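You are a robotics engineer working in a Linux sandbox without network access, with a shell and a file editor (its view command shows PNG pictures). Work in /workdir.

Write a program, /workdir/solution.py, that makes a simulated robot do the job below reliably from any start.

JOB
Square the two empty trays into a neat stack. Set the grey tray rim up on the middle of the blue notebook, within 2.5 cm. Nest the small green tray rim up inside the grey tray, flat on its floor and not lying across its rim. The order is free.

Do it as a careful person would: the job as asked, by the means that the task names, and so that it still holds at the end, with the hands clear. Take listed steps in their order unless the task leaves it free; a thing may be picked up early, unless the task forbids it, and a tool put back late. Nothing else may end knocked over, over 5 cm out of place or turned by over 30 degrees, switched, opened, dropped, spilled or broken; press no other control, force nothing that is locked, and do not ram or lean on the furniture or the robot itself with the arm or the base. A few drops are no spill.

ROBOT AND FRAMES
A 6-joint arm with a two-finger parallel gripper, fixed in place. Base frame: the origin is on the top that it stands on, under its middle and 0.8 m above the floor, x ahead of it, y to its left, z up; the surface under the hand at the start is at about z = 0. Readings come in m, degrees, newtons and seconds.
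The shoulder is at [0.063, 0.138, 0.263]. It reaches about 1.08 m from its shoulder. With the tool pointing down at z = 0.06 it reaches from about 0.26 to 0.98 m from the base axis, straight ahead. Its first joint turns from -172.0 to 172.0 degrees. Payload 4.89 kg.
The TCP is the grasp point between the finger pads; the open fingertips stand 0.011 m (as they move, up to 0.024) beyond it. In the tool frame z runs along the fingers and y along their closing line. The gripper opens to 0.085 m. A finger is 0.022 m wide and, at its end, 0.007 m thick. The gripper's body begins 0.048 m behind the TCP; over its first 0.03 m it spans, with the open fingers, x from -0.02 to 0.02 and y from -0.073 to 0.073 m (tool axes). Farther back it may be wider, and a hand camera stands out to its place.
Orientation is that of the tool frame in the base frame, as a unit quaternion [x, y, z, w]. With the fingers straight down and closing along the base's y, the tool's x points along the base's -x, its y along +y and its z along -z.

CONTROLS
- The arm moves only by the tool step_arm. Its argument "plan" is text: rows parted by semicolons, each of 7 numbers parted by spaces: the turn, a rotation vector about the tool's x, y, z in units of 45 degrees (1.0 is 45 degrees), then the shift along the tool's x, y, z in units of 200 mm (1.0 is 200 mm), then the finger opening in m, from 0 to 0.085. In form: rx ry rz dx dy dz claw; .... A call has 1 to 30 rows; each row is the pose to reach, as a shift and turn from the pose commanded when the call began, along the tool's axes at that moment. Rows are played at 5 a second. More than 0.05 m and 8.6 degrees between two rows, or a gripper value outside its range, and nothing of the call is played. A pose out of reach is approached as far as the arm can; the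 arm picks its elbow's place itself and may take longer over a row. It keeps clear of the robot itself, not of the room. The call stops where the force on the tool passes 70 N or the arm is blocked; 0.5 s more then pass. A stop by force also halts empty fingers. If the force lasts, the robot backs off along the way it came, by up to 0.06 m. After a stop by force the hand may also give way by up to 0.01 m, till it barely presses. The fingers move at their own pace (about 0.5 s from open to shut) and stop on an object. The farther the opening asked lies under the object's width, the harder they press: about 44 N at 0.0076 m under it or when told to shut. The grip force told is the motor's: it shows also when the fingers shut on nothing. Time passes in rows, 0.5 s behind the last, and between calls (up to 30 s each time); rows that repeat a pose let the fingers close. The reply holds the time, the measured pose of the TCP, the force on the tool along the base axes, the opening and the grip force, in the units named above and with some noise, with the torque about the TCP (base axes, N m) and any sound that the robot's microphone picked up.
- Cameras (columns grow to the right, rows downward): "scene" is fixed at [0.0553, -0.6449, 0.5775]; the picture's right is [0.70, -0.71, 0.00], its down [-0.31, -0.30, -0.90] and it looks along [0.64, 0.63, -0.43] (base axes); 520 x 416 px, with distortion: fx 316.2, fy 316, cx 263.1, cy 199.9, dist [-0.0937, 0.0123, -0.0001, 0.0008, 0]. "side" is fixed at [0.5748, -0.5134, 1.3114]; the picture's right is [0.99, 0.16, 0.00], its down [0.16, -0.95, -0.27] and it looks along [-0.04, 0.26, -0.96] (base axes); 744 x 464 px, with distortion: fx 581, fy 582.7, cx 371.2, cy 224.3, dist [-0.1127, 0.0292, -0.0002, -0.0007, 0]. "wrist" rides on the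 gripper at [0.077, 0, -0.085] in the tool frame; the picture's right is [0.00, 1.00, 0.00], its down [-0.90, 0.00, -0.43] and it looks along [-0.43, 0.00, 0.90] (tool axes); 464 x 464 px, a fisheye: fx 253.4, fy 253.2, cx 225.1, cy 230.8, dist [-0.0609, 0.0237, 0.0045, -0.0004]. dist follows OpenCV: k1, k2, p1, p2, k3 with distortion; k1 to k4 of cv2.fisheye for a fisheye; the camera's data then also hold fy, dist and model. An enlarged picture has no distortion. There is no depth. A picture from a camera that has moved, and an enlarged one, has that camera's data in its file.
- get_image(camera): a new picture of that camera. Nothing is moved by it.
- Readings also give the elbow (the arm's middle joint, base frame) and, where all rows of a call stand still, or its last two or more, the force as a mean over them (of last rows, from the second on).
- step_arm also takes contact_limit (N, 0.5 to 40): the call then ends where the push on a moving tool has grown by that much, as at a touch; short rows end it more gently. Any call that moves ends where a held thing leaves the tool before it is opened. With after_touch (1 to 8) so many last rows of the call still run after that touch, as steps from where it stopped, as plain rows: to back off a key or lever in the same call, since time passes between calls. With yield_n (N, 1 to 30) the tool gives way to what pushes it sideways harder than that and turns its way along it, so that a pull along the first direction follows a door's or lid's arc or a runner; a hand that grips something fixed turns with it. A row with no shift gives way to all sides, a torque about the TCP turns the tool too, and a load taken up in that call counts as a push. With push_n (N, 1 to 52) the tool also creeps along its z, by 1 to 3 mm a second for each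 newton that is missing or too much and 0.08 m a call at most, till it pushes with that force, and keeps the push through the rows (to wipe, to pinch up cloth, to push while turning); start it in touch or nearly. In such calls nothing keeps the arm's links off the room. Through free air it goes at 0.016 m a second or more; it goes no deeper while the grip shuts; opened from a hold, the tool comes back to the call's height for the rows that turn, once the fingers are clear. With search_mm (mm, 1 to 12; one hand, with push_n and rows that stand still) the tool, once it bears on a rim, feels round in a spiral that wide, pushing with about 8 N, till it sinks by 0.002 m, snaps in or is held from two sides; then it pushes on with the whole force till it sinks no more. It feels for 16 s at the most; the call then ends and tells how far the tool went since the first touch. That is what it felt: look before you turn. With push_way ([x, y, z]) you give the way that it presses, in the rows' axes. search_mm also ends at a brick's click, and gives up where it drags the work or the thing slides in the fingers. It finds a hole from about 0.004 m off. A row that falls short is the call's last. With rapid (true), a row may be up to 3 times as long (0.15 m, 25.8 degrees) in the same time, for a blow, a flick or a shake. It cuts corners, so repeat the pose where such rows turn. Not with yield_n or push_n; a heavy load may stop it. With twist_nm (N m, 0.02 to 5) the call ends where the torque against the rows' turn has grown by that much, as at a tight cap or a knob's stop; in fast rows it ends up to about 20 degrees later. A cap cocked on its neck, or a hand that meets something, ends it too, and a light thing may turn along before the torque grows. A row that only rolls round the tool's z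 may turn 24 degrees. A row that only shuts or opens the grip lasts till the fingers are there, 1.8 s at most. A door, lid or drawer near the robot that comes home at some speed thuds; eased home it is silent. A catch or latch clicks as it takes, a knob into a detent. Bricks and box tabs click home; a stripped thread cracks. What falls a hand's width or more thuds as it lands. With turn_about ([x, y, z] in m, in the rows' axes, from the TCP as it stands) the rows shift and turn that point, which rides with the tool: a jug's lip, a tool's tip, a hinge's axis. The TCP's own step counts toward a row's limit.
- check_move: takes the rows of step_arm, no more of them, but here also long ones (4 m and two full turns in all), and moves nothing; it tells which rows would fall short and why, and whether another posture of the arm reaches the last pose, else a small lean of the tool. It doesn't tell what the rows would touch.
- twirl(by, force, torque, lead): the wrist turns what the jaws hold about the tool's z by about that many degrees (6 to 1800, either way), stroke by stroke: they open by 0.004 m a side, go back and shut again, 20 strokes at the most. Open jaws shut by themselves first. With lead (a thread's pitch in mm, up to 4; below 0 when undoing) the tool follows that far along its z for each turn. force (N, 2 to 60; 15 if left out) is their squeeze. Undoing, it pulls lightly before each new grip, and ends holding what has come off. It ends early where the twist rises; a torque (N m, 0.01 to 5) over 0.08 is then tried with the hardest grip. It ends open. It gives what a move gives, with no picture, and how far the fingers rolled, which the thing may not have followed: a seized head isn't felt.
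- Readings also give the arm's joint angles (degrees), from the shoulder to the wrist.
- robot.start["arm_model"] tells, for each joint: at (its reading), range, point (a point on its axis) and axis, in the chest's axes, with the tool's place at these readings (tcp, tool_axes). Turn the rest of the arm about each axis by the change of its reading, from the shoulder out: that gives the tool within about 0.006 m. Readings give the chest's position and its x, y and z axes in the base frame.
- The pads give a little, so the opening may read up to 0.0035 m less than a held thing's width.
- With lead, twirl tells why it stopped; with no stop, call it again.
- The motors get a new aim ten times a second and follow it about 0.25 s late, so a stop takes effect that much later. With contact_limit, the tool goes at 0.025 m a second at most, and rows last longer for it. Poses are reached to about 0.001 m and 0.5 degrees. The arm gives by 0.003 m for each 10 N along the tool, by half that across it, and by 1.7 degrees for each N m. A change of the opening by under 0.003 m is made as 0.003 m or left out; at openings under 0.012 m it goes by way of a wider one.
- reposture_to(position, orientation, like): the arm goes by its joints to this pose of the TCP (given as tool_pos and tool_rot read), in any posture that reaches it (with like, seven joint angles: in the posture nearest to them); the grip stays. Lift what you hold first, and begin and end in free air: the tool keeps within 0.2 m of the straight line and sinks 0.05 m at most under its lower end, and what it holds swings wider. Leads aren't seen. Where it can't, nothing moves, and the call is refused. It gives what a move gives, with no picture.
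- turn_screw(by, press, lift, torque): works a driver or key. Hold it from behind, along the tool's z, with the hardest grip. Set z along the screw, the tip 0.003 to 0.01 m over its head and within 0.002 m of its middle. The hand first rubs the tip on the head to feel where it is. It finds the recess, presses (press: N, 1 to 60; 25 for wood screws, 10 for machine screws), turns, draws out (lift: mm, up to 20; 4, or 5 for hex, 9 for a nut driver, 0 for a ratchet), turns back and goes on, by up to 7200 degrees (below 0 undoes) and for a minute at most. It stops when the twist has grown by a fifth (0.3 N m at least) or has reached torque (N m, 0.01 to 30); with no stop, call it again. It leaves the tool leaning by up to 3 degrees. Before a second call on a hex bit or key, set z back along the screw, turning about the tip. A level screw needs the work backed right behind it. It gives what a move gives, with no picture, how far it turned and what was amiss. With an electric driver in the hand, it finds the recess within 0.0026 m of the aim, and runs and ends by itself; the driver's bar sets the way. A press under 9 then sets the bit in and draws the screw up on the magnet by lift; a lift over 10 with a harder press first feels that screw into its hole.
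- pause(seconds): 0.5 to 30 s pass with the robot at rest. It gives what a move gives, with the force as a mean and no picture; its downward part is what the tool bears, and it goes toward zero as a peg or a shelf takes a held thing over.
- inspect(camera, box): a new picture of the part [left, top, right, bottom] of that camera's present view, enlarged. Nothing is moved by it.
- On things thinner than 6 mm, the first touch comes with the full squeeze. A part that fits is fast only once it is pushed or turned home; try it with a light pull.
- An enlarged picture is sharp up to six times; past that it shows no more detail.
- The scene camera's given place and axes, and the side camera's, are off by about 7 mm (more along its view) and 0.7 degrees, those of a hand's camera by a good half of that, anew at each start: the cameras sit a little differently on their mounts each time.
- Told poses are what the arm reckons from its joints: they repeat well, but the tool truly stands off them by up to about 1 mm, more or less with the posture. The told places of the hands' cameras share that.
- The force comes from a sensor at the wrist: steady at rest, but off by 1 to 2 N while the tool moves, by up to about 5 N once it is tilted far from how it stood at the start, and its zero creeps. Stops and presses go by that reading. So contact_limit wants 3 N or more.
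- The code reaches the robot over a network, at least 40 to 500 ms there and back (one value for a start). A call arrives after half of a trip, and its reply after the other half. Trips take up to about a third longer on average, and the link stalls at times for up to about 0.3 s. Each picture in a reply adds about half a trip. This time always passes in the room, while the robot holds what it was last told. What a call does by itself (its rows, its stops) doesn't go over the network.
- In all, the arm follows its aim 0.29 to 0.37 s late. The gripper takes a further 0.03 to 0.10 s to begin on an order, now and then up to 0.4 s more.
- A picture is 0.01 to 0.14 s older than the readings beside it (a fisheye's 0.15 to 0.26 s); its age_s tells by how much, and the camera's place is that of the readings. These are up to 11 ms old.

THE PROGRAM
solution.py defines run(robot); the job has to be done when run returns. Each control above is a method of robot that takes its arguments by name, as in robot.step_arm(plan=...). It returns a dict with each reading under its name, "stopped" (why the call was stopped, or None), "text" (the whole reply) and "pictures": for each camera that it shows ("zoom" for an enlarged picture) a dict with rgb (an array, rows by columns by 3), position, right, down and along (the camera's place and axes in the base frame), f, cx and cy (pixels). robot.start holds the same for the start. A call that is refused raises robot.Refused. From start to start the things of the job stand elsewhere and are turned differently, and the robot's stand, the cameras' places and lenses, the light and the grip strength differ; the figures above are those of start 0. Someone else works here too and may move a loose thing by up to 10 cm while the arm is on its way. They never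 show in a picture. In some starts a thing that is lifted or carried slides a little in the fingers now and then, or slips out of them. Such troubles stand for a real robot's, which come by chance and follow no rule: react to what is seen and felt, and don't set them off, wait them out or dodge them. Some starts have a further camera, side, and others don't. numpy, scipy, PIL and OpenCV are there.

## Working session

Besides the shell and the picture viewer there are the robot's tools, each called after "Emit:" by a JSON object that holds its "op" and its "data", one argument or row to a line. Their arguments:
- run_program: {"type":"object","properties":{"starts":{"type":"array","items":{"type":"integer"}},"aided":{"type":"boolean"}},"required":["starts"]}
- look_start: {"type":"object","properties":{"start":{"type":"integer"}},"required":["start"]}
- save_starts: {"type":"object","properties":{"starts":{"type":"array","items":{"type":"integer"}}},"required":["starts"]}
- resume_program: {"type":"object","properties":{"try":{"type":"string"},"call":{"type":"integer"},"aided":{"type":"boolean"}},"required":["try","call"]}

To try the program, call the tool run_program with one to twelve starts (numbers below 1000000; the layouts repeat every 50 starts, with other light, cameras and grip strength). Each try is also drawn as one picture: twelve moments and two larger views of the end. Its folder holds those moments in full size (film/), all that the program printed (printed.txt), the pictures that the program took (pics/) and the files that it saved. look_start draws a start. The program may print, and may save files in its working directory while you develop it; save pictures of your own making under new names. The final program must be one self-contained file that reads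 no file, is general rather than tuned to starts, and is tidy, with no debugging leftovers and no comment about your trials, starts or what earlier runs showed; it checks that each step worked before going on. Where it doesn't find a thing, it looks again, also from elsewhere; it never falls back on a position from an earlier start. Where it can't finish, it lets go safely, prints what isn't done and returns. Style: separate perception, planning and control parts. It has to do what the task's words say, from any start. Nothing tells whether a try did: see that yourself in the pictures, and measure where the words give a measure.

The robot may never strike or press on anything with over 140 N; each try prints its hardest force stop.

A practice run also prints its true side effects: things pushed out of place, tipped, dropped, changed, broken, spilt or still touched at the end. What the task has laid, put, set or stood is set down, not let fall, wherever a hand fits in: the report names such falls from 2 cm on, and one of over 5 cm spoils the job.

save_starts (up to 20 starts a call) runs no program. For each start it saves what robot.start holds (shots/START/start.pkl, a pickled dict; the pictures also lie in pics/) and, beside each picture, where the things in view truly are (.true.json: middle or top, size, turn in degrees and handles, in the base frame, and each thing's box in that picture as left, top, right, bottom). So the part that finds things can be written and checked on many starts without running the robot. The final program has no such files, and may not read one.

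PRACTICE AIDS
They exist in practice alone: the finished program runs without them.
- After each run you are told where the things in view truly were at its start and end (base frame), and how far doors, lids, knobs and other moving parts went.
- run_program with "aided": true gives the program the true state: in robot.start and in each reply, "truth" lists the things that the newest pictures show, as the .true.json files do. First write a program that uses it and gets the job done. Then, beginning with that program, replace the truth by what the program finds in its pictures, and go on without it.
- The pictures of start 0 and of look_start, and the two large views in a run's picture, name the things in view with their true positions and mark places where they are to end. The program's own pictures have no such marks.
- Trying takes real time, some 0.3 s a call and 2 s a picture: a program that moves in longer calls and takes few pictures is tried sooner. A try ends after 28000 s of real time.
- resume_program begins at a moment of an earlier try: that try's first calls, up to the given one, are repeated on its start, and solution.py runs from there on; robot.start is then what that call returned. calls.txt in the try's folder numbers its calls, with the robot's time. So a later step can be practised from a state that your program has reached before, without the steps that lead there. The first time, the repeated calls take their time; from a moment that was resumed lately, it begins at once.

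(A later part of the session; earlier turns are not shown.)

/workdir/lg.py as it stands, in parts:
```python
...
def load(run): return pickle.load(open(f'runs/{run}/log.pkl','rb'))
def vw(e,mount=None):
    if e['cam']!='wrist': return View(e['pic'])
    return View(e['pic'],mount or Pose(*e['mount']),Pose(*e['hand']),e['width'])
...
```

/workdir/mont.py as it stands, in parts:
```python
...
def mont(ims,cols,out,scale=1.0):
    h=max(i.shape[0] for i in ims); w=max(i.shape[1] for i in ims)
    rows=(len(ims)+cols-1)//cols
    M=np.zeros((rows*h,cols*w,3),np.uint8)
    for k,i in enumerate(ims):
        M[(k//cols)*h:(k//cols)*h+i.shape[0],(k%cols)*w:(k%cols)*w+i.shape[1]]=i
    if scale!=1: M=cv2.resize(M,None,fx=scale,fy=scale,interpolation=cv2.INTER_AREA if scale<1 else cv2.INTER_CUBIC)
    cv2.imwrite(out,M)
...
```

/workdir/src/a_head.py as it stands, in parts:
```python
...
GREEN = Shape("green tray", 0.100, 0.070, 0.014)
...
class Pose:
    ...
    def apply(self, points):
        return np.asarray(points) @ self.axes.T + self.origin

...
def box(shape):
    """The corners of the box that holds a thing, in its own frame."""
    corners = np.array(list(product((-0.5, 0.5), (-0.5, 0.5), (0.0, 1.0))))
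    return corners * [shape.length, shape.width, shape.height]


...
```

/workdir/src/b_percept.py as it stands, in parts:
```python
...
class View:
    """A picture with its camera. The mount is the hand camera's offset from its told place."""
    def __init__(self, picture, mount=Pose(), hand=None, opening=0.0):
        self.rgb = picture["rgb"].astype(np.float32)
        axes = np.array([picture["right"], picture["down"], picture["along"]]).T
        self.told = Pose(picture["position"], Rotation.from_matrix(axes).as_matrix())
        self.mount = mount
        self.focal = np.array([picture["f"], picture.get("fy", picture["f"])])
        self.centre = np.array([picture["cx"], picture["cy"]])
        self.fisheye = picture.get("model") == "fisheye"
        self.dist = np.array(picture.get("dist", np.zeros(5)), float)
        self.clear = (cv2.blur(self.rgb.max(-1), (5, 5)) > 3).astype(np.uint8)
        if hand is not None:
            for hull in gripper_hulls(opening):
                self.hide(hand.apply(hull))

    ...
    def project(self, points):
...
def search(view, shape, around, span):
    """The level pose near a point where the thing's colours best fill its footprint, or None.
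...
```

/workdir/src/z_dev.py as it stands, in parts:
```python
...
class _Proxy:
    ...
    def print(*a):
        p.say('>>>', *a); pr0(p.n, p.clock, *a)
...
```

```bash
cd /workdir && cat src/e_job.py src/z_dev.py f1.py lg.py tr.sh build.sh
```

```text
# ------------------------------------------------------------------------------------------------
# The job
# ------------------------------------------------------------------------------------------------

ROUNDS = 16
SUPPORTS = {GREEN: GREY, GREY: BOOK}

# A tray in the fingers: the hand's pose in the tray's frame, and the hand's pose as it took hold.
Load = namedtuple("Load", "shape grasp source")


class Job:
    """Looks at how things stand, takes the next step, and backs out of a step that fails."""

    def __init__(self, robot):
        self.arm = Arm(robot)
        self.eyes = Eyes(robot, self.arm)
        self.load = None
        self.nested = self.centred = False

    def inspect(self):
        """Measure how much of the job is done; returns whether all of it is."""
        self.nested = self.centred = False
        self.arm.set_opening(GRIPS[GREEN].approach)
        if not self.eyes.calibrated:
            self.eyes.calibrate()
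        self.nested = is_nested(self.eyes.locate(GREEN), self.eyes.locate(GREY))
        if self.nested:
            self.centred = is_centred(self.eyes.known[GREY], self.eyes.locate(BOOK))
        return self.nested and self.centred

    def advance(self):
        if self.nested:
            self.pick(GREY)
            self.stand_on_notebook()
        else:
            self.pick(GREEN)
            self.nest()
        self.release()

    def pick(self, shape):
        """Grip a tray and lift it just clear."""
        arm, eyes, grip = self.arm, self.eyes, GRIPS[shape]
        pose = eyes.known[shape]
        pick, grasp = plan_pick(shape, pose, eyes.known[SUPPORTS[shape]], arm.pose, eyes.overviews)
        arm.travel(pick @ Pose(0.035 * UP))
        arm.set_opening(grip.approach)
        if not still_there(eyes.look(), shape, pose):
            raise Setback(f"the {shape.name} is not where it was")
        if arm.feel(pick) > 0.004:
            raise Setback(f"the fingers met something at the {shape.name}")
        self.load = Load(shape, grasp, arm.pose)
        arm.set_opening(grip.squeeze)
        self.look_past_load()
        arm.rise(max(CARRY_HEIGHT - pose.origin[2], 0.016))

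    def nest(self):
        """Measure the grey tray, line the green one up over it and lower it to the floor."""
        for nudge in (0.0, 0.0, 0.0015, -0.0015):
            self.view_support(ahead=0.08)
            grey = self.eyes.known[GREY]
            self.hover(self.seat(), GREY.height - FLOOR + 0.008)
            if still_there(self.look_past_load(), GREY, grey):
                if self.lower(self.seat().shifted(nudge * grey.axes[:, 1])):
                    return
        raise Setback("the green tray does not go into the grey tray")

    def stand_on_notebook(self):
        for _ in range(2):
            self.view_support(ahead=0.0)
            if self.lower(self.seat()):
                return
        raise Setback("the grey tray does not come down on the notebook")

    def view_support(self, ahead):
        """Carry the load over its support, the hand so far ahead of its middle, and measure that."""
        shape = SUPPORTS[self.load.shape]
        for _ in range(4):
            expected, seat = self.eyes.known[shape], self.seat()
            place = expected.origin + ahead * heading(seat.yaw)
            self.hover(Pose([*place[:2], seat.origin[2]], seat.axes), self.clearance())
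            if self.eyes.update(self.look_past_load(), shape) <= FAIR_SUPPORT:
                break
            if apart(self.eyes.known[shape], expected) < 0.015:
                return
        raise Setback(f"the {shape.name} is not where it was")

    def clearance(self):
        """How far over its seat the load is carried."""
        return CARRY_HEIGHT - (FLOOR if self.load.shape is GREEN else BOOK.height)

    def seat(self):
        shape, grasp, _ = self.load
        support = self.eyes.known[SUPPORTS[shape]]
        return plan_seat(shape, support, grasp, self.arm.pose, self.eyes.overviews)

    def hover(self, goal, height):
        """Carry the load to a height over a goal, going up first or down last."""
        start, goal = self.arm.pose, goal.shifted(height * UP)
        top = max(start.origin[2], goal.origin[2])
        self.arm.move(start.at_height(top), goal.at_height(top), goal, step=0.025)

    def lower(self, seat):
        """Lower the load until it touches; returns whether that is in its seat."""
        self.arm.move(seat.at_height(self.arm.pose.origin[2]), step=0.01)
        self.arm.feel(seat.shifted(-0.005 * UP))
        self.check_grip()
        return self.arm.pose.origin[2] < seat.origin[2] + 0.004

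    def check_grip(self):
        if not self.arm.holds(GRIPS[self.load.shape]):
            raise Setback(f"the {self.load.shape.name} is not in the fingers")

    def look_past_load(self):
        """Take a picture, see in it how the load sits in the fingers, and blank the load out."""
        self.check_grip()
        view, hand = self.eyes.look(), self.arm.pose
        shape, grasp, _ = self.load
        seen = fit(view, shape, hand @ grasp.inverse(), GRIPPED, pivot=hand)
        if seen.support > FAIR_SUPPORT:
            self.load = self.load._replace(grasp=seen.pose.inverse() @ hand)
        elif shape is GREEN:
            raise Setback("the green tray sits badly in the fingers")
        view.hide((hand @ self.load.grasp.inverse()).apply(box(shape)))
        return view

    def release(self):
        """Open the fingers, draw them out and note where the load was left."""
        shape, grasp, _ = self.load
        self.arm.set_opening(GRIPS[shape].release)
        self.load = None
        self.eyes.known[shape] = self.arm.pose @ grasp.inverse()
        if shape is GREY:
            self.eyes.known[GREEN] = self.eyes.known[GREY] @ Pose(FLOOR * UP)
        self.arm.rise(0.04)

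    def back_out(self):
        """After a setback, set any load down where it came from and draw the hand clear."""
        arm = self.arm
        self.eyes.attempt += 1
        if self.load is None:
            arm.rise(0.03)
            return
        grip, source = GRIPS[self.load.shape], self.load.source
        if arm.holds(grip) and apart(arm.pose, source) > 0.005:
            with suppress(Setback):
                self.hover(source, max(arm.pose.origin[2] - source.origin[2], 0.02))
        if arm.holds(grip):
            arm.feel(arm.pose.at_height(self.load.grasp.origin[2] - 0.005))
        self.release()

    def withdraw(self):
        self.arm.move(self.arm.pose.at_height(max(self.arm.pose.origin[2], TRAVEL_HEIGHT)))


def run(robot):
    job = Job(robot)
    troubles = (Setback, robot.Refused)
    for rounds_left in reversed(range(ROUNDS)):
        try:
            if job.inspect() or not rounds_left:
                break
            job.advance()
        except troubles as trouble:
            print(f"Setback: {trouble}.")
            with suppress(*troubles):
                job.back_out()
    with suppress(*troubles):
        job.withdraw()
    if job.nested and job.centred:
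        print("Done: the trays are nested and stand on the middle of the notebook.")
    if not job.nested:
        print("Not done: the green tray is not seen flat inside the grey tray.")
    if not job.centred:
        print("Not done: the grey tray is not seen on the middle of the notebook.")


# ---- development wrapper (not part of the final program) ----
import pickle as _pk, sys as _sys
_run = run
_STARTS = {(0.6006, 0.1203): 0, (0.4329, -0.0867): 1, (0.5191, 0.0335): 2, (0.6298, -0.083): 3, (0.5847, 0.0799): 4, (0.515, -0.0063): 5, (0.5986, 0.1086): 6, (0.4929, 0.0125): 7, (0.4233, -0.3441): 8, (0.5619, -0.1675): 9, (0.1401, -0.4458): 10, (0.4984, -0.2284): 11, (0.3851, -0.2881): 12, (0.4988, -0.3901): 13, (0.5411, -0.1271): 14, (0.4564, -0.4459): 15, (0.5849, -0.0514): 16, (0.2373, -0.5743): 17, (0.5569, -0.0327): 18, (0.5088, -0.3042): 19, (0.5723, -0.1085): 20, (0.507, -0.1748): 21, (0.3978, -0.1824): 22, (0.576, 0.1198): 23, (0.5482, 0.1318): 24, (0.3364, -0.3279): 25, (0.5077, -0.1511): 26, (0.5227, 0.1854): 27, (0.2315, -0.5851): 28, (0.4639, -0.116): 29}
#FAULTS
_N = {'green pass tray': GREEN, 'grey cell tray': GREY, 'notebook': BOOK}
class _Proxy:
    def __init__(s, r):
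        s.r = r; s.start = r.start; s.Refused = r.Refused; s.log = []; s.T = {}; s.lines = []; s.n = 0; s.clock = 0
        s.upd(r.start)
    def say(s, *a): s.lines.append(' '.join(str(x) for x in a))
    def upd(s, r):
        for t in r.get('truth') or []:
            if t['name'] in _N:
                sh = _N[t['name']]; old = s.T.get(sh)
                if old is None or np.linalg.norm(np.subtract(old['centre'], t['centre'])) > 0.0015 or abs(old['yaw'] - t['yaw']) > 1 or old['tilt'] != t['tilt']:
                    s.say('      truth', sh.name, t['centre'], t['yaw'], t['tilt'])
                s.T[sh] = t
    def stack(s):
        f = _sys._getframe(2); out = []
        while f:
            if f.f_code.co_name == 'run': break
            if not f.f_code.co_name.startswith(('<', '_play', '_follow')): out.append(f.f_code.co_name)
            f = f.f_back
        return '/'.join(out[::-1])
    def step_arm(s, **k):
        r = s.r.step_arm(**k); s.n += 1; s.clock = r['clock']
        yaw = Pose(axes=Rotation.from_quat(r['tool_rot']).as_matrix() @ HAND_TO_TOOL)
        s.say(s.n, r['clock'], s.stack(), 'rows', k['plan'].count(';') + 1, r['tool_pos'], 'yaw %.1f tilt %.1f' % (yaw.yaw, yaw.tilt), 'j6', r['joint angles'][-1], 'F', r['wrist_force'], 'w', r['width'], r['grasp_force'], r['stopped'] or '', r.get('sound') or '')
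        s.upd(r); return r
    def get_image(s, **k):
        r = s.r.get_image(**k); s.n += 1; s.say(s.n, 'image', k['camera'], s.stack(), '#%d' % len(s.log)); s.upd(r)
        j = s.job
        s.log.append(dict(tag=s.stack(), cam=k['camera'], pic=r['pictures'][k['camera']], hand=(j.arm.pose.origin, j.arm.pose.axes), width=j.arm.width,
                          mount=(j.eyes.mount.origin, j.eyes.mount.axes), truth={sh.name: t for sh, t in s.T.items()},
                          known={sh.name: (p.origin, p.axes) for sh, p in j.eyes.known.items()},
                          load=j.load and (j.load.shape.name, j.load.grasp.origin, j.load.grasp.axes)))
        return r
def run(robot):
    global recognise, fit, calibrate, print, Job
    p = _Proxy(robot); rec0, fit0, cal0, pr0, Job0 = recognise, fit, calibrate, print, Job
    def err(sh, s):
        o = '%s %s yaw %.1f tilt %.1f s%.2f n%d' % (sh.name, (s.pose.origin * 1000).round(1), s.pose.yaw, s.pose.tilt, s.support, s.agreeing)
        t = p.T.get(sh)
        if t:
            tp = Pose.level(t['centre'], t['yaw'] + (90 if sh is BOOK else 0)); d = tp.inverse() @ s.pose @ Pose(UP * sh.height / 2)
            o += '  ERR %s %.1f' % ((d.origin * 1000).round(1), wrap(d.yaw, 180))
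        return o
    def recognise(v, sh, *a, **k):
        s = rec0(v, sh, *a, **k); p.say('    seen', err(sh, s)); return s
    def fit(v, sh, g, d, pivot=None, **k):
        s = fit0(v, sh, g, d, pivot, **k)
        if pivot:
            h = pivot.inverse() @ s.pose; p.say('    held', err(sh, s), 'in hand', (h.origin * 1000).round(1), 'tilt %.1f' % h.tilt)
        return s
    def calibrate(*a):
        m, s = cal0(*a); p.say('    mount', (m.origin * 1000).round(1), m.turn.round(2), round(s, 2)); return m, s
    def print(*a):
        p.say('>>>', *a); pr0(p.n, p.clock, *a)
    class Job(Job0):
        def __init__(s, r):
            super().__init__(r); p.job = s
            k = min(_STARTS, key=lambda q: np.linalg.norm(np.subtract(q, r.start['tool_pos'][:2])))
            s.faults = list(_FAULTS.get(_STARTS[k], ())); s.cache = {}
        def fault(s, where):
            if not s.faults or s.faults[0][0] != where: return
            _, kind, *a = s.faults.pop(0); p.say('!!! fault', where, kind, a); arm = s.arm
            if kind == 'fake':
                for sh in a[0]: s.eyes.known[sh] = s.eyes.known[sh].shifted([a[1], a[2], 0])
            if kind == 'drop':
                sh = s.load.shape; seat = s.seat(); g = s.load.grasp
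                s.hover(seat @ g.inverse() @ Pose.level([a[0], a[1], 0], a[2]) @ g, a[3])
                arm.set_opening(0.085 if sh is GREY else 0.022); arm.rise(0.012); arm.set_opening(GRIPS[sh].squeeze)
        def pick(s, sh):
            s.fault('pick ' + sh.name[:4]); super().pick(sh)
        def nest(s):
            s.fault('nest'); super().nest()
        def stand_on_notebook(s):
            s.fault('stand'); super().stand_on_notebook()
    try:
        _run(p)
    finally:
        recognise, fit, calibrate, print, Job = rec0, fit0, cal0, pr0, Job0
        open('trace.txt', 'w').write('\n'.join(p.lines) + '\n'); _pk.dump(p.log, open('log.pkl', 'wb'))
_FAULTS = {15: [('nest','drop',0,0.009,0,0.017), ('stand','drop',0.10,0,0,0.012)],
           20: [('nest','drop',0.025,0,0,0.017), ('stand','drop',0,0.085,0,0.012)],
           22: [('nest','drop',0,0,18,0.017), ('nest','drop',0.0,0.06,30,0.028), ('stand','fake',[BOOK],0.07,0.06)],
           23: [('pick gree','fake',[GREEN,GREY],-0.05,-0.08), ('nest','fake',[GREY],0.03,-0.08), ('nest','drop',-0.022,0.0,0,0.017), ('pick grey','fake',[GREEN,GREY],0.05,0.08)]}
from ev import *
SN={s.name:s for s in (GREEN,GREY,BOOK)}
def load(run): return pickle.load(open(f'runs/{run}/log.pkl','rb'))
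def vw(e,mount=None):
    if e['cam']!='wrist': return View(e['pic'])
    return View(e['pic'],mount or Pose(*e['mount']),Pose(*e['hand']),e['width'])
def tp(e,sh):
    t=e['truth'][sh.name]; return Pose.level([*t['centre'][:2],t['centre'][2]-sh.height/2],t['yaw']+(90 if sh is BOOK else 0))
#!/bin/sh
# compact trace: tr.sh run from to
awk -v a=$2 -v b=$3 '{ if ($1 ~ /^[0-9]+$/) n=$1; if (n>=a && n<=b) print }' runs/$1/trace.txt | sed -e 's#inspect/##; s#advance/##; s#/travel/move##; s#; the commanded pose now.*##; s# rows [0-9]*##; s#image wrist.* \(\#[0-9]*\)#pic \1#' | cut -c1-${4:-190}
#!/bin/sh
cd /workdir
cat src/a_head.py src/b_percept.py src/c_plan.py src/d_control.py src/e_job.py > solution.py
if [ "$1" = dev ]; then cat src/z_dev.py >> solution.py; echo "_FAULTS = {}" >> solution.py; [ -n "$2" ] && cat $2 >> solution.py; fi
python3 -c "import solution" && wc -l solution.py
```

```bash
cd /workdir && ./tr.sh 010_start23 0 14 220; ls runs/010_start23 runs/010_start23/pics | head -40; cat ev.py; cat mont.py; cat t3.py
```

```text
      truth grey tray [0.4, -0.22, 0.008] 70.0 0
      truth notebook [0.63, -0.273, 0.007] -102.0 0
      truth green tray [0.405, -0.211, 0.023] 10.0 0
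1 1.5 set_opening [0.5759, 0.12, 0.3333] yaw -0.1 tilt 0.1 j6 -1.5 F [0.0, 0.0, 0.1] w 0.0176 0.1  
2 image scene calibrate/_spot/_likely_places #0
3 4.2 calibrate/_spot [0.4633, 0.2273, 0.4033] yaw 23.6 tilt 6.2 j6 -11.7 F [1.3, -0.3, -0.8] w 0.0176 0.0 stopped in row 8: the force on the tool passed its limit at 76 N (the readings are from after the stop); the comm
>>> Setback: the arm was stopped on its way.
4 5.8 back_out/rise/move [0.4636, 0.2268, 0.4335] yaw 23.3 tilt 4.7 j6 -11.5 F [0.1, -0.1, -0.9] w 0.0176 0.0  
5 image scene calibrate/_spot/_likely_places #1
6 8.4 calibrate/_spot [0.4656, 0.1536, 0.4358] yaw 3.9 tilt 4.2 j6 -2.9 F [0.7, 3.8, 0.4] w 0.0029 0.0 stopped in row 6: the force on the tool passed its limit at 89 N (the readings are from after the stop); the commande
>>> Setback: the arm was stopped on its way.
7 10.0 back_out/rise/move [0.4663, 0.1559, 0.4653] yaw 3.9 tilt 4.2 j6 -2.7 F [2.5, 2.7, -1.1] w 0.0176 0.0  
8 image scene calibrate/_spot/_likely_places #2
9 13.9 calibrate/_spot [0.4779, -0.2004, 0.4] yaw 0.8 tilt 0.2 j6 -43.2 F [0.1, 0.3, 0.4] w 0.0176 0.0  
10 pic #3
    seen green tray [ 405.6 -219.6   22.4] yaw 12.1 tilt 27.1 s0.96 n75  ERR [-2.4 -5.8  5.7] 2.1
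11 16.0 calibrate/_spot [0.4664, -0.2222, 0.3997] yaw -2.2 tilt 0.1 j6 -43.3 F [-0.5, 0.5, -0.1] w 0.0176 0.0  
12 pic #4
    seen grey tray [ 399.2 -225.2   -4.1] yaw 70.4 tilt 0.0 s1.00 n45  ERR [-5.2 -1.  -4.1] 0.4
13 19.0 calibrate [0.4585, -0.2291, 0.2005] yaw -3.4 tilt 0.0 j6 -43.4 F [0.2, 0.6, 0.1] w 0.0176 0.1  
14 pic #5
    seen grey tray [ 400.  -223.8   -3.9] yaw 70.3 tilt 0.0 s1.00 n47  ERR [-3.6 -1.3 -3.9] 0.3
    seen green tray [ 405.3 -214.9    8.4] yaw 10.9 tilt 7.5 s0.92 n72  ERR [-1.3 -4.1 -7.7] 0.9
runs/010_start23:
calls.txt
film
film.png
log.pkl
pics
printed.txt
solution.py
trace.txt

runs/010_start23/pics:
000_scene.json
000_scene.png
000_side.json
000_side.png
000_wrist.json
000_wrist.png
002_scene.json
002_scene.png
005_scene.json
005_scene.png
008_scene.json
008_scene.png
010_wrist.json
010_wrist.png
013_wrist.json
013_wrist.png
015_wrist.json
015_wrist.png
018_wrist.json
018_wrist.png
020_wrist.json
020_wrist.png
023_wrist.json
023_wrist.png
025_wrist.json
025_wrist.png
027_wrist.json
027_wrist.png
030_wrist.json
import pickle,sys,time,glob
exec(open('src/a_head.py').read()); exec(open('src/b_percept.py').read())
from mont import mont
np.set_printoptions(precision=2,suppress=True,linewidth=200)
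SH={'green':GREEN,'grey':GREY,'book':BOOK}
def tpose(n,t):
    return Pose.level([*t['centre'][:2],t['centre'][2]-SH[n].height/2],t['yaw']+(90 if n=='book' else 0))
def mk(e,mount=Pose()):
    tag,r,pic,T=e
    return View(pic,mount,Pose(r['tool_pos'],Rotation.from_quat(r['tool_rot']).as_matrix()@HAND_TO_TOOL),r['width'])
def err(p,t):
    d=t.inverse()@p
    return '%s yaw %.2f tilt %.1f'%(d.origin*1000,wrap(d.yaw,180),d.tilt)
def draw(v,items,s=2):
    im=v.rgb[...,::-1].astype(np.uint8).copy(); im[v.clear==0]=im[v.clear==0]//2+np.array([60,0,60],np.uint8)
    im=cv2.resize(im,None,fx=s,fy=s,interpolation=cv2.INTER_CUBIC)
    for sh,p in items:
        e=find_edges(v,sh,p,3); m=misfit(e,p,v.mount)
        px=v.project(v.camera.apply(e.rays))
        for q,mm in zip(px,m): cv2.circle(im,tuple(((q+.5)*s-.5).round().astype(int)),2,(255,255,0) if abs(mm)<.7 else (0,255,255) if abs(mm)<1.5 else (0,0,255),-1)
    return im
if __name__=='__main__':
  ims=[]
  for run in sys.argv[1:]:
    log=pickle.load(open(f'runs/{run}/log.pkl','rb'))
    views=[mk(e) for e in log[1:5]]; T=log[1][3]
    t=time.time()
    g=search(views[0],GREEN,[*T['green']['centre'][:2],0.012],0.12).pose; y=search(views[0],GREY,[*T['green']['centre'][:2],0],0.12).pose
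    print(run,'search',err(g,tpose('green',T['green'])),err(y,tpose('grey',T['grey'])),round(time.time()-t,2))
    g=fit(views[:1],GREEN,g); y=fit(views[:1],GREY,y,FLAT)
    mount,sup=calibrate(views,{GREEN:(g.pose,FREE),GREY:(y.pose,FLAT)})
    print('  mount',mount.origin*1000,mount.turn,sup,round(time.time()-t,2))
    for k,e in enumerate(log[1:]):
        v=mk(e,mount); items=[]; out=''
        for n in ['green','grey']+(['book'] if e[0] in('book','final') or k>=13 else []):
            if e[0]=='book' and n!='book': continue
            tp=tpose(n,e[3][n]); s=fit([v],SH[n],tp,FLAT if n=='book' or (n=='grey' and k<12) else FREE); items.append((SH[n],s.pose))
            out+=' | %s %s s%.2f'%(n,err(s.pose,tp),s.support)
        if k in (4,6,7,10,11,13,14): print('  ',e[0],out)
        if k in (1,4,7,9,11,13): ims.append(draw(v,items,1.4))
  mont(ims[:6],3,'view/a.png')
import sys,cv2,numpy as np
def mont(ims,cols,out,scale=1.0):
    h=max(i.shape[0] for i in ims); w=max(i.shape[1] for i in ims)
    rows=(len(ims)+cols-1)//cols
    M=np.zeros((rows*h,cols*w,3),np.uint8)
    for k,i in enumerate(ims):
        M[(k//cols)*h:(k//cols)*h+i.shape[0],(k%cols)*w:(k%cols)*w+i.shape[1]]=i
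    if scale!=1: M=cv2.resize(M,None,fx=scale,fy=scale,interpolation=cv2.INTER_AREA if scale<1 else cv2.INTER_CUBIC)
    cv2.imwrite(out,M)
if __name__=='__main__':
    mont([cv2.imread(f) for f in sys.argv[4:]],int(sys.argv[2]),sys.argv[1],float(sys.argv[3]))
from ev import *
import json
worst={}
for i in range(30):
    s=pickle.load(open(f'shots/{i}/start.pkl','rb')); T={}
    for c in s['pictures']: T.update({t['name']:t for t in json.load(open(f'shots/{i}/pics/000_{c}.true.json'))['things']})
    o=''
    for c in s['pictures']:
        v=View(s['pictures'][c],Pose(),Pose(s['tool_pos']) if c=='wrist' else None,0.085)
        for n,t in (('green',T['green pass tray']),('book',T['notebook'])):
            r=search(v,SH[n],[0.45,0,0.012 if n=='green' else 0],0.6)
            d=r and apart(r.pose,tpose(n,t))*1000
            if not r or d>22 or r.support<0.7: o+=f'  {c} {n} '+('none' if not r else '%.0fmm s%.2f'%(d,r.support))
    if o: print(i,o)
```

```bash
cd /workdir && ls shots/23 shots/23/pics; cat shots/23/pics/*scene*.true.json | python3 -c "
import json,sys
d=json.load(sys.stdin)
for t in (d if isinstance(d,list) else d.get('things',d)): print(t)"
```

```text
shots/23:
pics
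start.pkl

shots/23/pics:
000_scene.json
000_scene.png
000_scene.true.json
000_side.json
000_side.png
000_side.true.json
000_wrist.json
000_wrist.png
000_wrist.true.json
{'name': 'grey cell tray', 'centre': [0.4, -0.22, 0.008], 'size': [0.13, 0.08, 0.016], 'yaw': 70.0, 'tilt': 0, 'foot_top_z': [0.0, 0.016], 'box': [204, 275, 244, 330]}
{'name': 'notebook', 'centre': [0.63, -0.273, 0.007], 'size': [0.155, 0.21, 0.013], 'yaw': -102.0, 'tilt': 0, 'foot_top_z': [0.0, 0.013], 'box': [275, 255, 376, 327]}
{'name': 'green pass tray', 'centre': [0.405, -0.211, 0.023], 'size': [0.1, 0.07, 0.014], 'yaw': 10.0, 'tilt': 0, 'foot_top_z': [0.016, 0.03], 'box': [201, 273, 251, 317]}
{'name': 'soldering iron', 'centre': [0.541, -0.023, 0.139], 'size': [0.024, 0.024, 0.208], 'yaw': 94.0, 'tilt': 34, 'foot_top_z': [0.047, 0.232], 'box': [228, 174, 272, 210]}
{'name': 'extractor arm', 'centre': [0.364, 0.226, 0.257], 'handles': [[0.344, 0.229, 0.281]], 'moves': 'turns', 'axis': [0.0, 0.0, -1.0], 'pivot': [0.3, 0.42, 0.15], 'now': 0.0, 'shut_open': [0.0, 40.0], 'box': [138, 101, 240, 183]}
{'name': 'helping hands bar', 'centre': [0.652, 0.056, 0.067], 'handles': [[0.675, 0.065, 0.065]], 'moves': 'turns', 'axis': [0.0, 0.0, 1.0], 'pivot': [0.65, 0.062, 0.065], 'now': 0.0, 'shut_open': [0.0, 35.0], 'box': [260, 179, 296, 197]}
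{'name': 'alligator clip', 'centre': [0.599, 0.021, 0.055], 'moves': 'turns', 'axis': [-0.04, 0.98, 0.17], 'pivot': [0.597, 0.049, 0.061], 'now': -0.0, 'shut_open': [0.0, 90.0]}
{'name': 'alligator clip lever', 'centre': [0.599, 0.007, 0.058], 'handles': [[0.599, 0.018, 0.063]], 'moves': 'turns', 'axis': [-1.0, -0.02, 0.01], 'pivot': [0.599, 0.009, 0.056], 'now': -0.2, 'shut_open': [-3.0, 22.0]}
{'name': 'prototype circuit board', 'centre': [0.596, -0.017, 0.051], 'size': [0.035, 0.023, 0.004], 'yaw': 2.0, 'tilt': 10, 'foot_top_z': [0.047, 0.055], 'box': [263, 206, 277, 215]}
{'name': 'alligator clip lever', 'centre': [0.712, 0.026, 0.063], 'handles': [[0.712, 0.038, 0.067]], 'moves': 'turns', 'axis': [-1.0, 0.0, 0.0], 'pivot': [0.712, 0.028, 0.062], 'now': -0.1, 'shut_open': [0.0, 22.0]}
{'name': 'alligator clip', 'centre': [0.712, 0.034, 0.06], 'moves': 'turns', 'axis': [0.0, 1.0, 0.06], 'pivot': [0.712, 0.056, 0.063], 'now': 0.0, 'shut_open': [0.0, 90.0]}
{'name': 'iron rest', 'centre': [0.498, 0.007, 0.099], 'size': [0.132, 0.096, 0.191], 'yaw': 0.0, 'tilt': 0, 'foot_top_z': [0.003, 0.194], 'box': [214, 178, 261, 241]}
{'name': 'screwdriver', 'centre': [0.576, 0.185, 0.013], 'size': [0.125, 0.029, 0.022], 'yaw': 0.0, 'tilt': 2, 'foot_top_z': [0.0, 0.027], 'box': [227, 179, 261, 188]}
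{'name': 'helping hands stand', 'centre': [0.658, 0.065, 0.033], 'size': [0.057, 0.054, 0.059], 'yaw': 0.0, 'tilt': 0, 'foot_top_z': [0.003, 0.062], 'box': [267, 185, 288, 206]}
{'name': 'used solder braid', 'centre': [0.618, 0.161, 0.004], 'size': [0.023, 0.01, 0.002], 'yaw': 0.0, 'tilt': 0, 'foot_top_z': [0.003, 0.005]}
{'name': 'silicone work mat', 'centre': [0.6, 0.059, 0.006], 'size': [0.45, 0.293, 0.012], 'yaw': 0.0, 'tilt': 0, 'foot_top_z': [0.0, 0.012], 'box': [188, 165, 345, 261]}
```

```bash
cd /workdir && cat > t9.py <<'E'
from lg import *
L=load('010_start23')
ims=[]
for e in L[:3]:
    v=vw(e); p=search(v,GREEN,(0.45,0,0),0.6); print(p and (p.origin,p.yaw))
    im=cv2.resize(v.rgb[...,::-1].astype(np.uint8),None,fx=1.6,fy=1.6,interpolation=cv2.INTER_CUBIC)
    if p:
        for q in v.project(p.apply(box(GREEN))): cv2.circle(im,tuple((q*1.6).astype(int)),2,(0,0,255),-1)
    ims.append(im)
ims.append(cv2.imread('runs/010_start23/pics/000_side.png'))
mont(ims,2,'view/a.png')
E
python3 t9.py; head -c 1500 runs/010_start23/calls.txt; cat runs/010_start23/printed.txt
```

```text
(array([0.06, 0.52, 0.  ]), np.float64(4.0))
(array([ 0.42, -0.2 ,  0.  ]), np.float64(8.0))
(array([ 0.42, -0.2 ,  0.  ]), np.float64(8.0))
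1 1.5 s step_arm
2 1.6 s get_image
3 4.2 s step_arm
4 5.8 s step_arm
5 5.9 s get_image
6 8.4 s step_arm
7 10.0 s step_arm
8 10.1 s get_image
9 13.9 s step_arm
10 14.0 s get_image
11 16.0 s step_arm
12 16.1 s get_image
13 19.0 s step_arm
14 19.1 s get_image
15 22.1 s step_arm
16 22.2 s get_image
17 26.1 s step_arm
18 26.2 s get_image
19 30.0 s step_arm
20 30.1 s get_image
21 32.1 s step_arm
22 32.2 s get_image
23 34.1 s step_arm
24 34.2 s get_image
25 38.4 s step_arm
26 38.5 s get_image
27 40.1 s step_arm
28 42.2 s step_arm
29 42.3 s get_image
30 44.8 s step_arm
31 44.9 s get_image
32 47.4 s step_arm
33 47.5 s get_image
34 50.0 s step_arm
35 50.1 s get_image
36 53.5 s step_arm
37 53.5 s get_image
38 56.4 s step_arm
39 57.9 s step_arm
40 58.0 s get_image
41 59.5 s step_arm
42 62.4 s step_arm
43 62.5 s get_image
44 65.1 s step_arm
45 65.2 s get_image
46 67.7 s step_arm
47 67.8 s get_image
48 69.1 s step_arm
49 71.3 s step_arm
50 72.7 s step_arm
51 74.4 s step_arm
52 75.5 s step_arm
53 77.3 s step_arm
54 77.4 s get_image
55 79.3 s step_arm
56 79.4 s get_image
57 79.8 s get_image
58 84.6 s step_arm
59 84.7 s get_image
60 87.8 s step_arm
61 87.9 s get_image
62 92.3 s step_arm
63 94.1 s step_arm
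64 94.2 s get_image
65 97.2 s step_arm
66 98.6 s step_arm
67 98.7 s get_image
68 100.3 s step_arm
69 104.3 s step_arm
70 104.4 s get_image
71 106.0 s step_arm
72 108.0 s step_arm
73 109.3 s step_arm
74 111.1 s step_arm
75 112.6 s step_arm
76 114.4 s step_arm
77 114.5 s get_image
78 116.4 s s3 4.2 Setback: the arm was stopped on its way.
6 8.4 Setback: the arm was stopped on its way.
26 38.4 Setback: the green tray is not where it was.
82 120.3 Done: the trays are nested and stand on the middle of the notebook.
```

View /workdir/view/a.png

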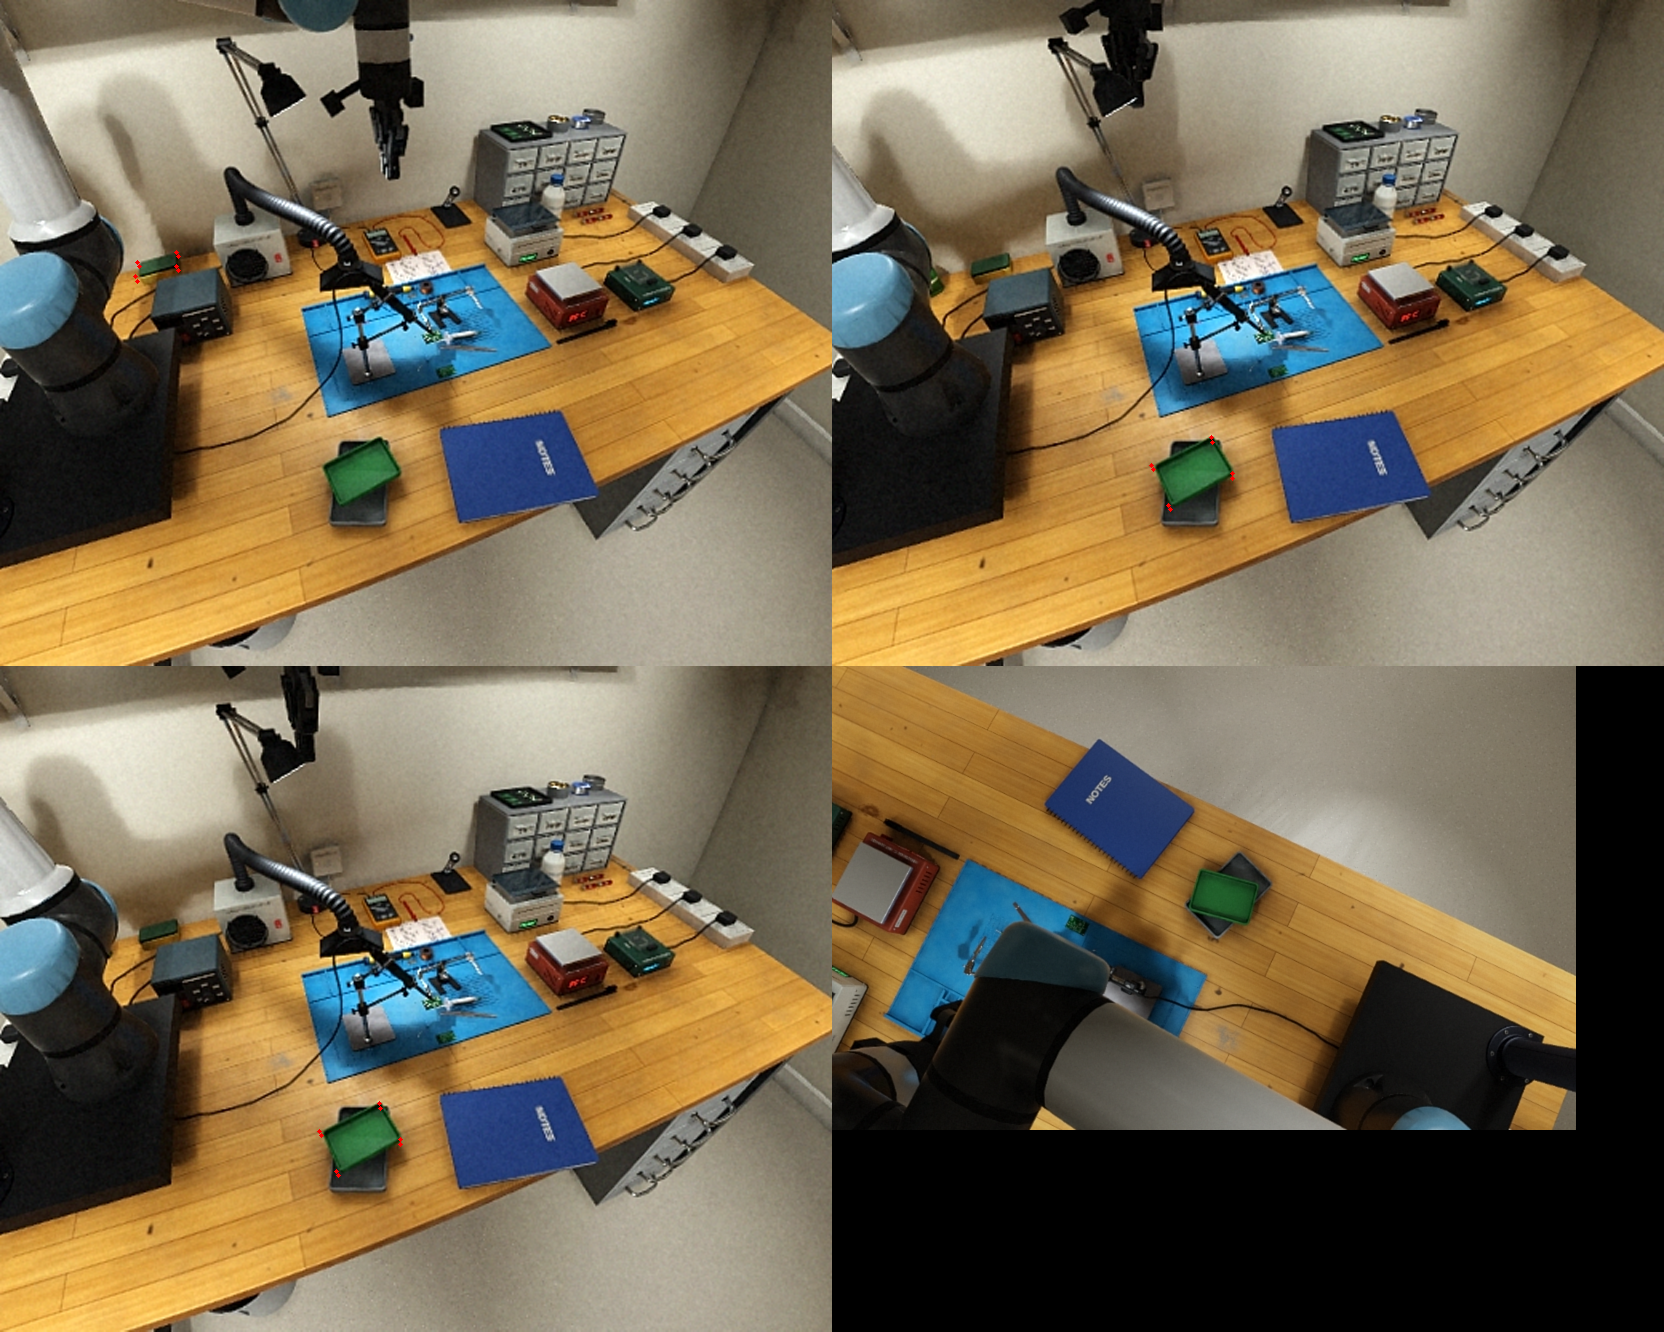

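```bash
cd /workdir && ls runs/010_start23/film; cat > t10.py <<'E'
from ev import *
ims=[]
for i in (0,4,6,23,24,27,2,7,5):
    s=pickle.load(open(f'shots/{i}/start.pkl','rb'))
    print(i,s['tool_pos'],s['pictures']['scene']['position'])
    im=s['pictures']['scene']['rgb'][...,::-1].copy(); cv2.putText(im,str(i),(10,30),0,1,(0,0,255),2)
    ims.append(im)
mont(ims,3,'view/a.png')
E
python3 t10.py; grep -n "^3 \|^6 " runs/010_start23/trace.txt
```

```text
00_0s.png
01_6s.png
02_16s.png
03_30s.png
04_45s.png
05_56s.png
06_62s.png
07_74s.png
08_88s.png
09_100s.png
10_113s.png
11_120s.png
0 [0.6006, 0.1203, 0.3079] [ 0.06 -0.64  0.58]
4 [0.5847, 0.0799, 0.2604] [ 0.05 -0.49  0.58]
6 [0.5986, 0.1086, 0.2293] [ 0.06 -0.5   0.58]
23 [0.576, 0.1198, 0.3333] [ 0.4  -0.49  0.58]
24 [0.5482, 0.1318, 0.3253] [ 0.06 -0.5   0.58]
27 [0.5227, 0.1854, 0.2946] [ 0.4  -0.64  0.58]
2 [0.5191, 0.0335, 0.2711] [ 0.06 -0.5   0.58]
7 [0.4929, 0.0125, 0.3149] [ 0.4  -0.65  0.58]
5 [0.515, -0.0063, 0.2972] [ 0.4  -0.64  0.58]
6:3 4.2 inspect/calibrate/_spot/travel/move rows 20 [0.4633, 0.2273, 0.4033] yaw 23.6 tilt 6.2 j6 -11.7 F [1.3, -0.3, -0.8] w 0.0176 0.0 stopped in row 8: the force on the tool passed its limit at 76 N (the readings are from after the stop); the commanded pose is now the measured one 
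10:6 8.4 inspect/calibrate/_spot/travel/move rows 16 [0.4656, 0.1536, 0.4358] yaw 3.9 tilt 4.2 j6 -2.9 F [0.7, 3.8, 0.4] w 0.0029 0.0 stopped in row 6: the force on the tool passed its limit at 89 N (the readings are from after the stop); the commanded pose is now the measured one 
```

View /workdir/view/a.png

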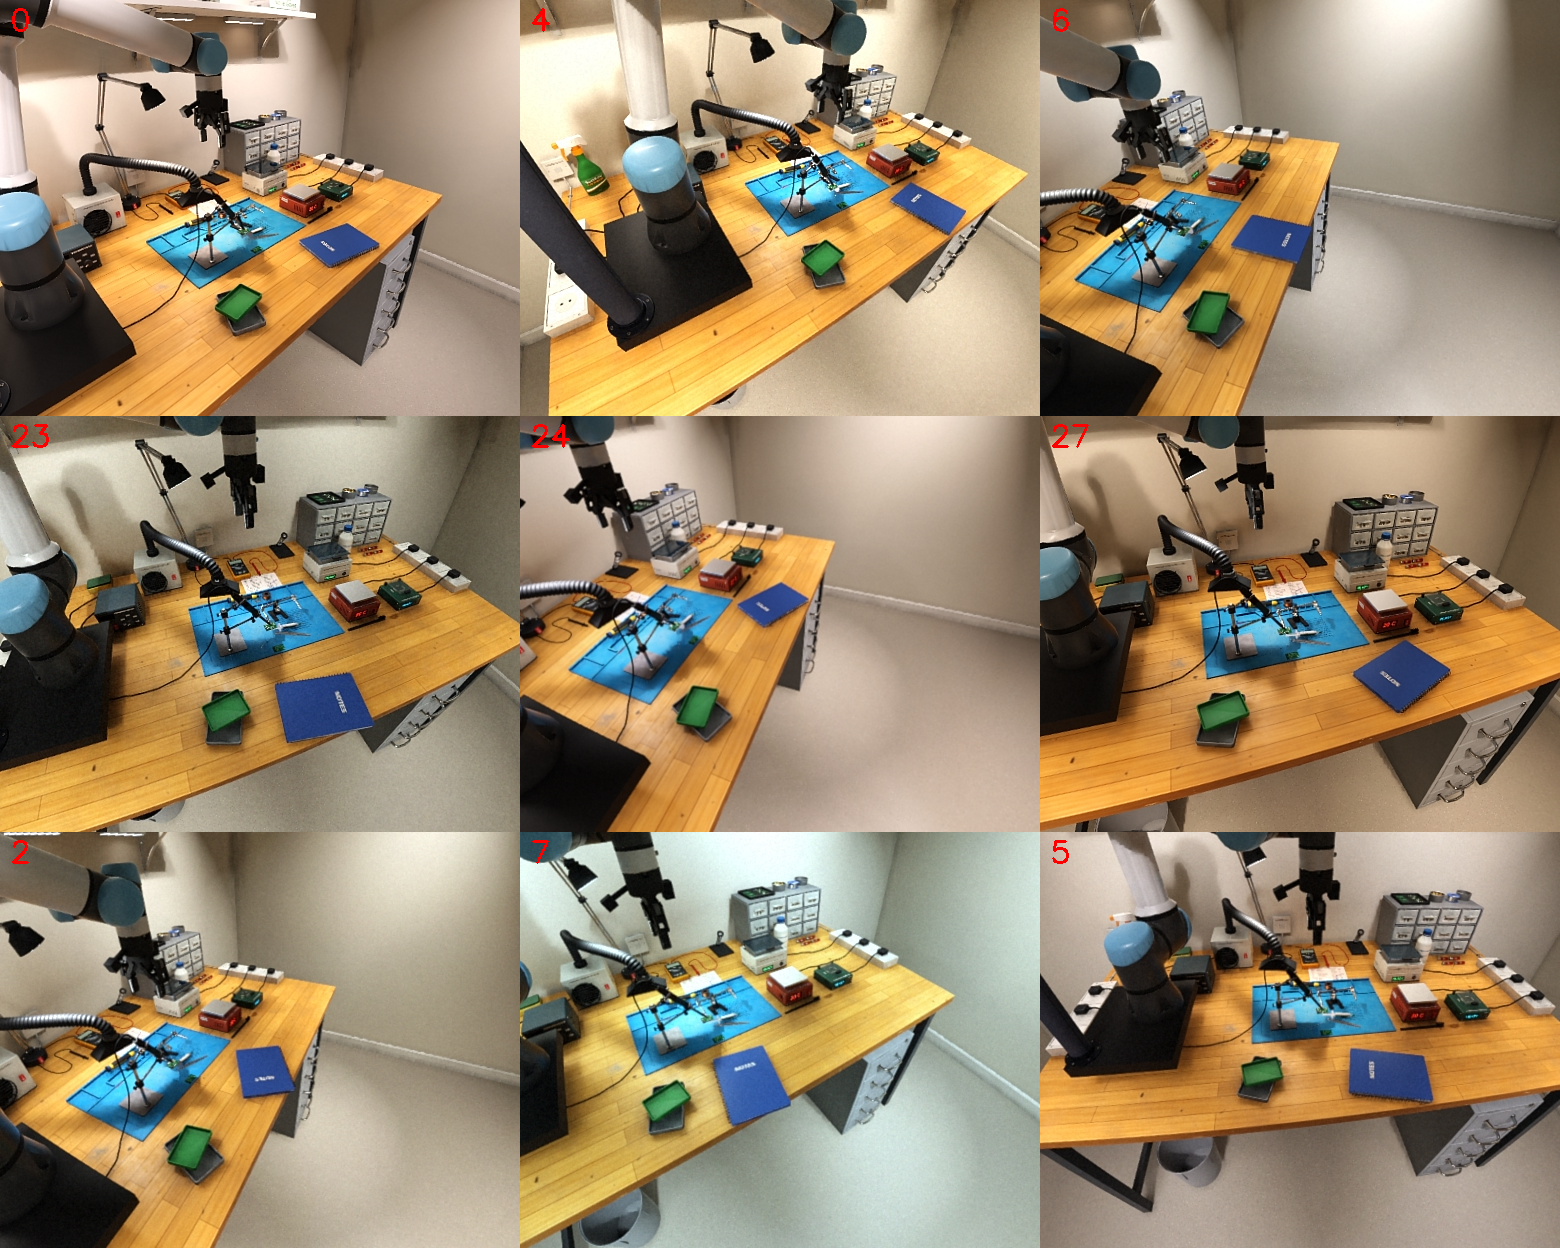

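```bash
cd /workdir && cat > t11.py <<'E'
from ev import *
import json
obs={0:(152,96),4:(242,48),23:(176,52),27:(152,46),2:(22,105),7:(60,40)}
V={};off={}
for i in obs:
    s=pickle.load(open(f'shots/{i}/start.pkl','rb')); V[i]=View(s['pictures']['scene'])
    T={t['name']:t for t in json.load(open(f'shots/{i}/pics/000_scene.true.json'))['things']}
    off[i]=np.array([T['grey cell tray']['centre'][0]-0.4,0,0]); print(i,s['tool_pos'],T['grey cell tray']['centre'],T.get('silicone work mat',{}).get('centre'),T.get('extractor arm',{}).get('pivot'))
r=least_squares(lambda p:np.concatenate([V[i].project((p+off[i])[None])[0]-obs[i] for i in obs]),[0.45,0.3,0.45])
print(r.x,r.fun)
E
python3 t11.py
```

```text
0 [0.6006, 0.1203, 0.3079] [0.4, -0.22, 0.008] [0.6, 0.059, 0.006] [0.3, 0.42, 0.15]
4 [0.5847, 0.0799, 0.2604] [0.35, -0.22, 0.008] [0.55, 0.059, 0.006] None
23 [0.576, 0.1198, 0.3333] [0.4, -0.22, 0.008] [0.6, 0.059, 0.006] [0.3, 0.42, 0.15]
27 [0.5227, 0.1854, 0.2946] [0.35, -0.22, 0.008] [0.55, 0.059, 0.006] [0.25, 0.42, 0.15]
2 [0.5191, 0.0335, 0.2711] [0.3, -0.22, 0.008] [0.5, 0.059, 0.006] None
7 [0.4929, 0.0125, 0.3149] [0.35, -0.22, 0.008] [0.55, 0.059, 0.006] [0.25, 0.42, 0.15]
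[0.44 0.14 0.47] [-2.29  4.9  -0.04 -1.18 -3.5  -2.23 -0.41  0.16  2.64 -1.37  2.48 -0.54]
```

View /workdir/runs/010_start23/film/01_6s.png

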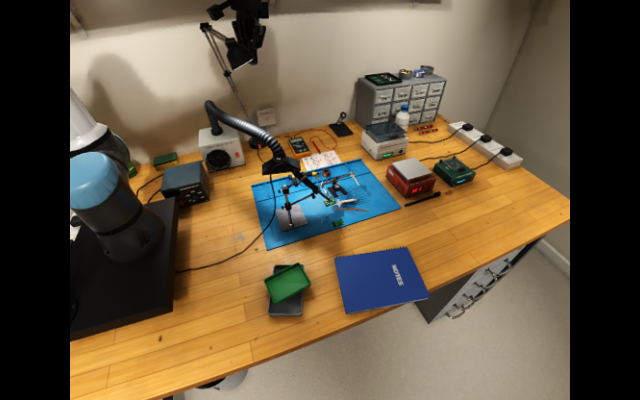

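Emit:
{"op": "save_starts", "data": {
  "starts": [50,52,54,56,57,73,74,77,100,104,106,123,124,127,155,160,163,167,175,178]
}}

```text
shots/50: start.pkl, pics/000_scene.true.json, pics/000_wrist.true.json, pics/000_side.true.json
shots/52: start.pkl, pics/000_scene.true.json, pics/000_wrist.true.json, pics/000_side.true.json
shots/54: start.pkl, pics/000_scene.true.json, pics/000_wrist.true.json, pics/000_side.true.json
shots/56: start.pkl, pics/000_scene.true.json, pics/000_wrist.true.json, pics/000_side.true.json
shots/57: start.pkl, pics/000_scene.true.json, pics/000_wrist.true.json, pics/000_side.true.json
shots/73: start.pkl, pics/000_scene.true.json, pics/000_wrist.true.json, pics/000_side.true.json
shots/74: start.pkl, pics/000_scene.true.json, pics/000_wrist.true.json, pics/000_side.true.json
shots/77: start.pkl, pics/000_scene.true.json, pics/000_wrist.true.json, pics/000_side.true.json
shots/100: start.pkl, pics/000_scene.true.json, pics/000_wrist.true.json, pics/000_side.true.json
shots/104: start.pkl, pics/000_scene.true.json, pics/000_wrist.true.json, pics/000_side.true.json
shots/106: start.pkl, pics/000_scene.true.json, pics/000_wrist.true.json, pics/000_side.true.json
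shots/123: start.pkl, pics/000_scene.true.json, pics/000_wrist.true.json, pics/000_side.true.json
shots/124: start.pkl, pics/000_scene.true.json, pics/000_wrist.true.json, pics/000_side.true.json
shots/127: start.pkl, pics/000_scene.true.json, pics/000_wrist.true.json, pics/000_side.true.json
shots/155: start.pkl, pics/000_scene.true.json, pics/000_wrist.true.json, pics/000_side.true.json
shots/160: start.pkl, pics/000_scene.true.json, pics/000_wrist.true.json, pics/000_side.true.json
shots/163: start.pkl, pics/000_scene.true.json, pics/000_wrist.true.json, pics/000_side.true.json
shots/167: start.pkl, pics/000_scene.true.json, pics/000_wrist.true.json, pics/000_side.true.json
shots/175: start.pkl, pics/000_scene.true.json, pics/000_wrist.true.json, pics/000_side.true.json
shots/178: start.pkl, pics/000_scene.true.json, pics/000_wrist.true.json, pics/000_side.true.json
```

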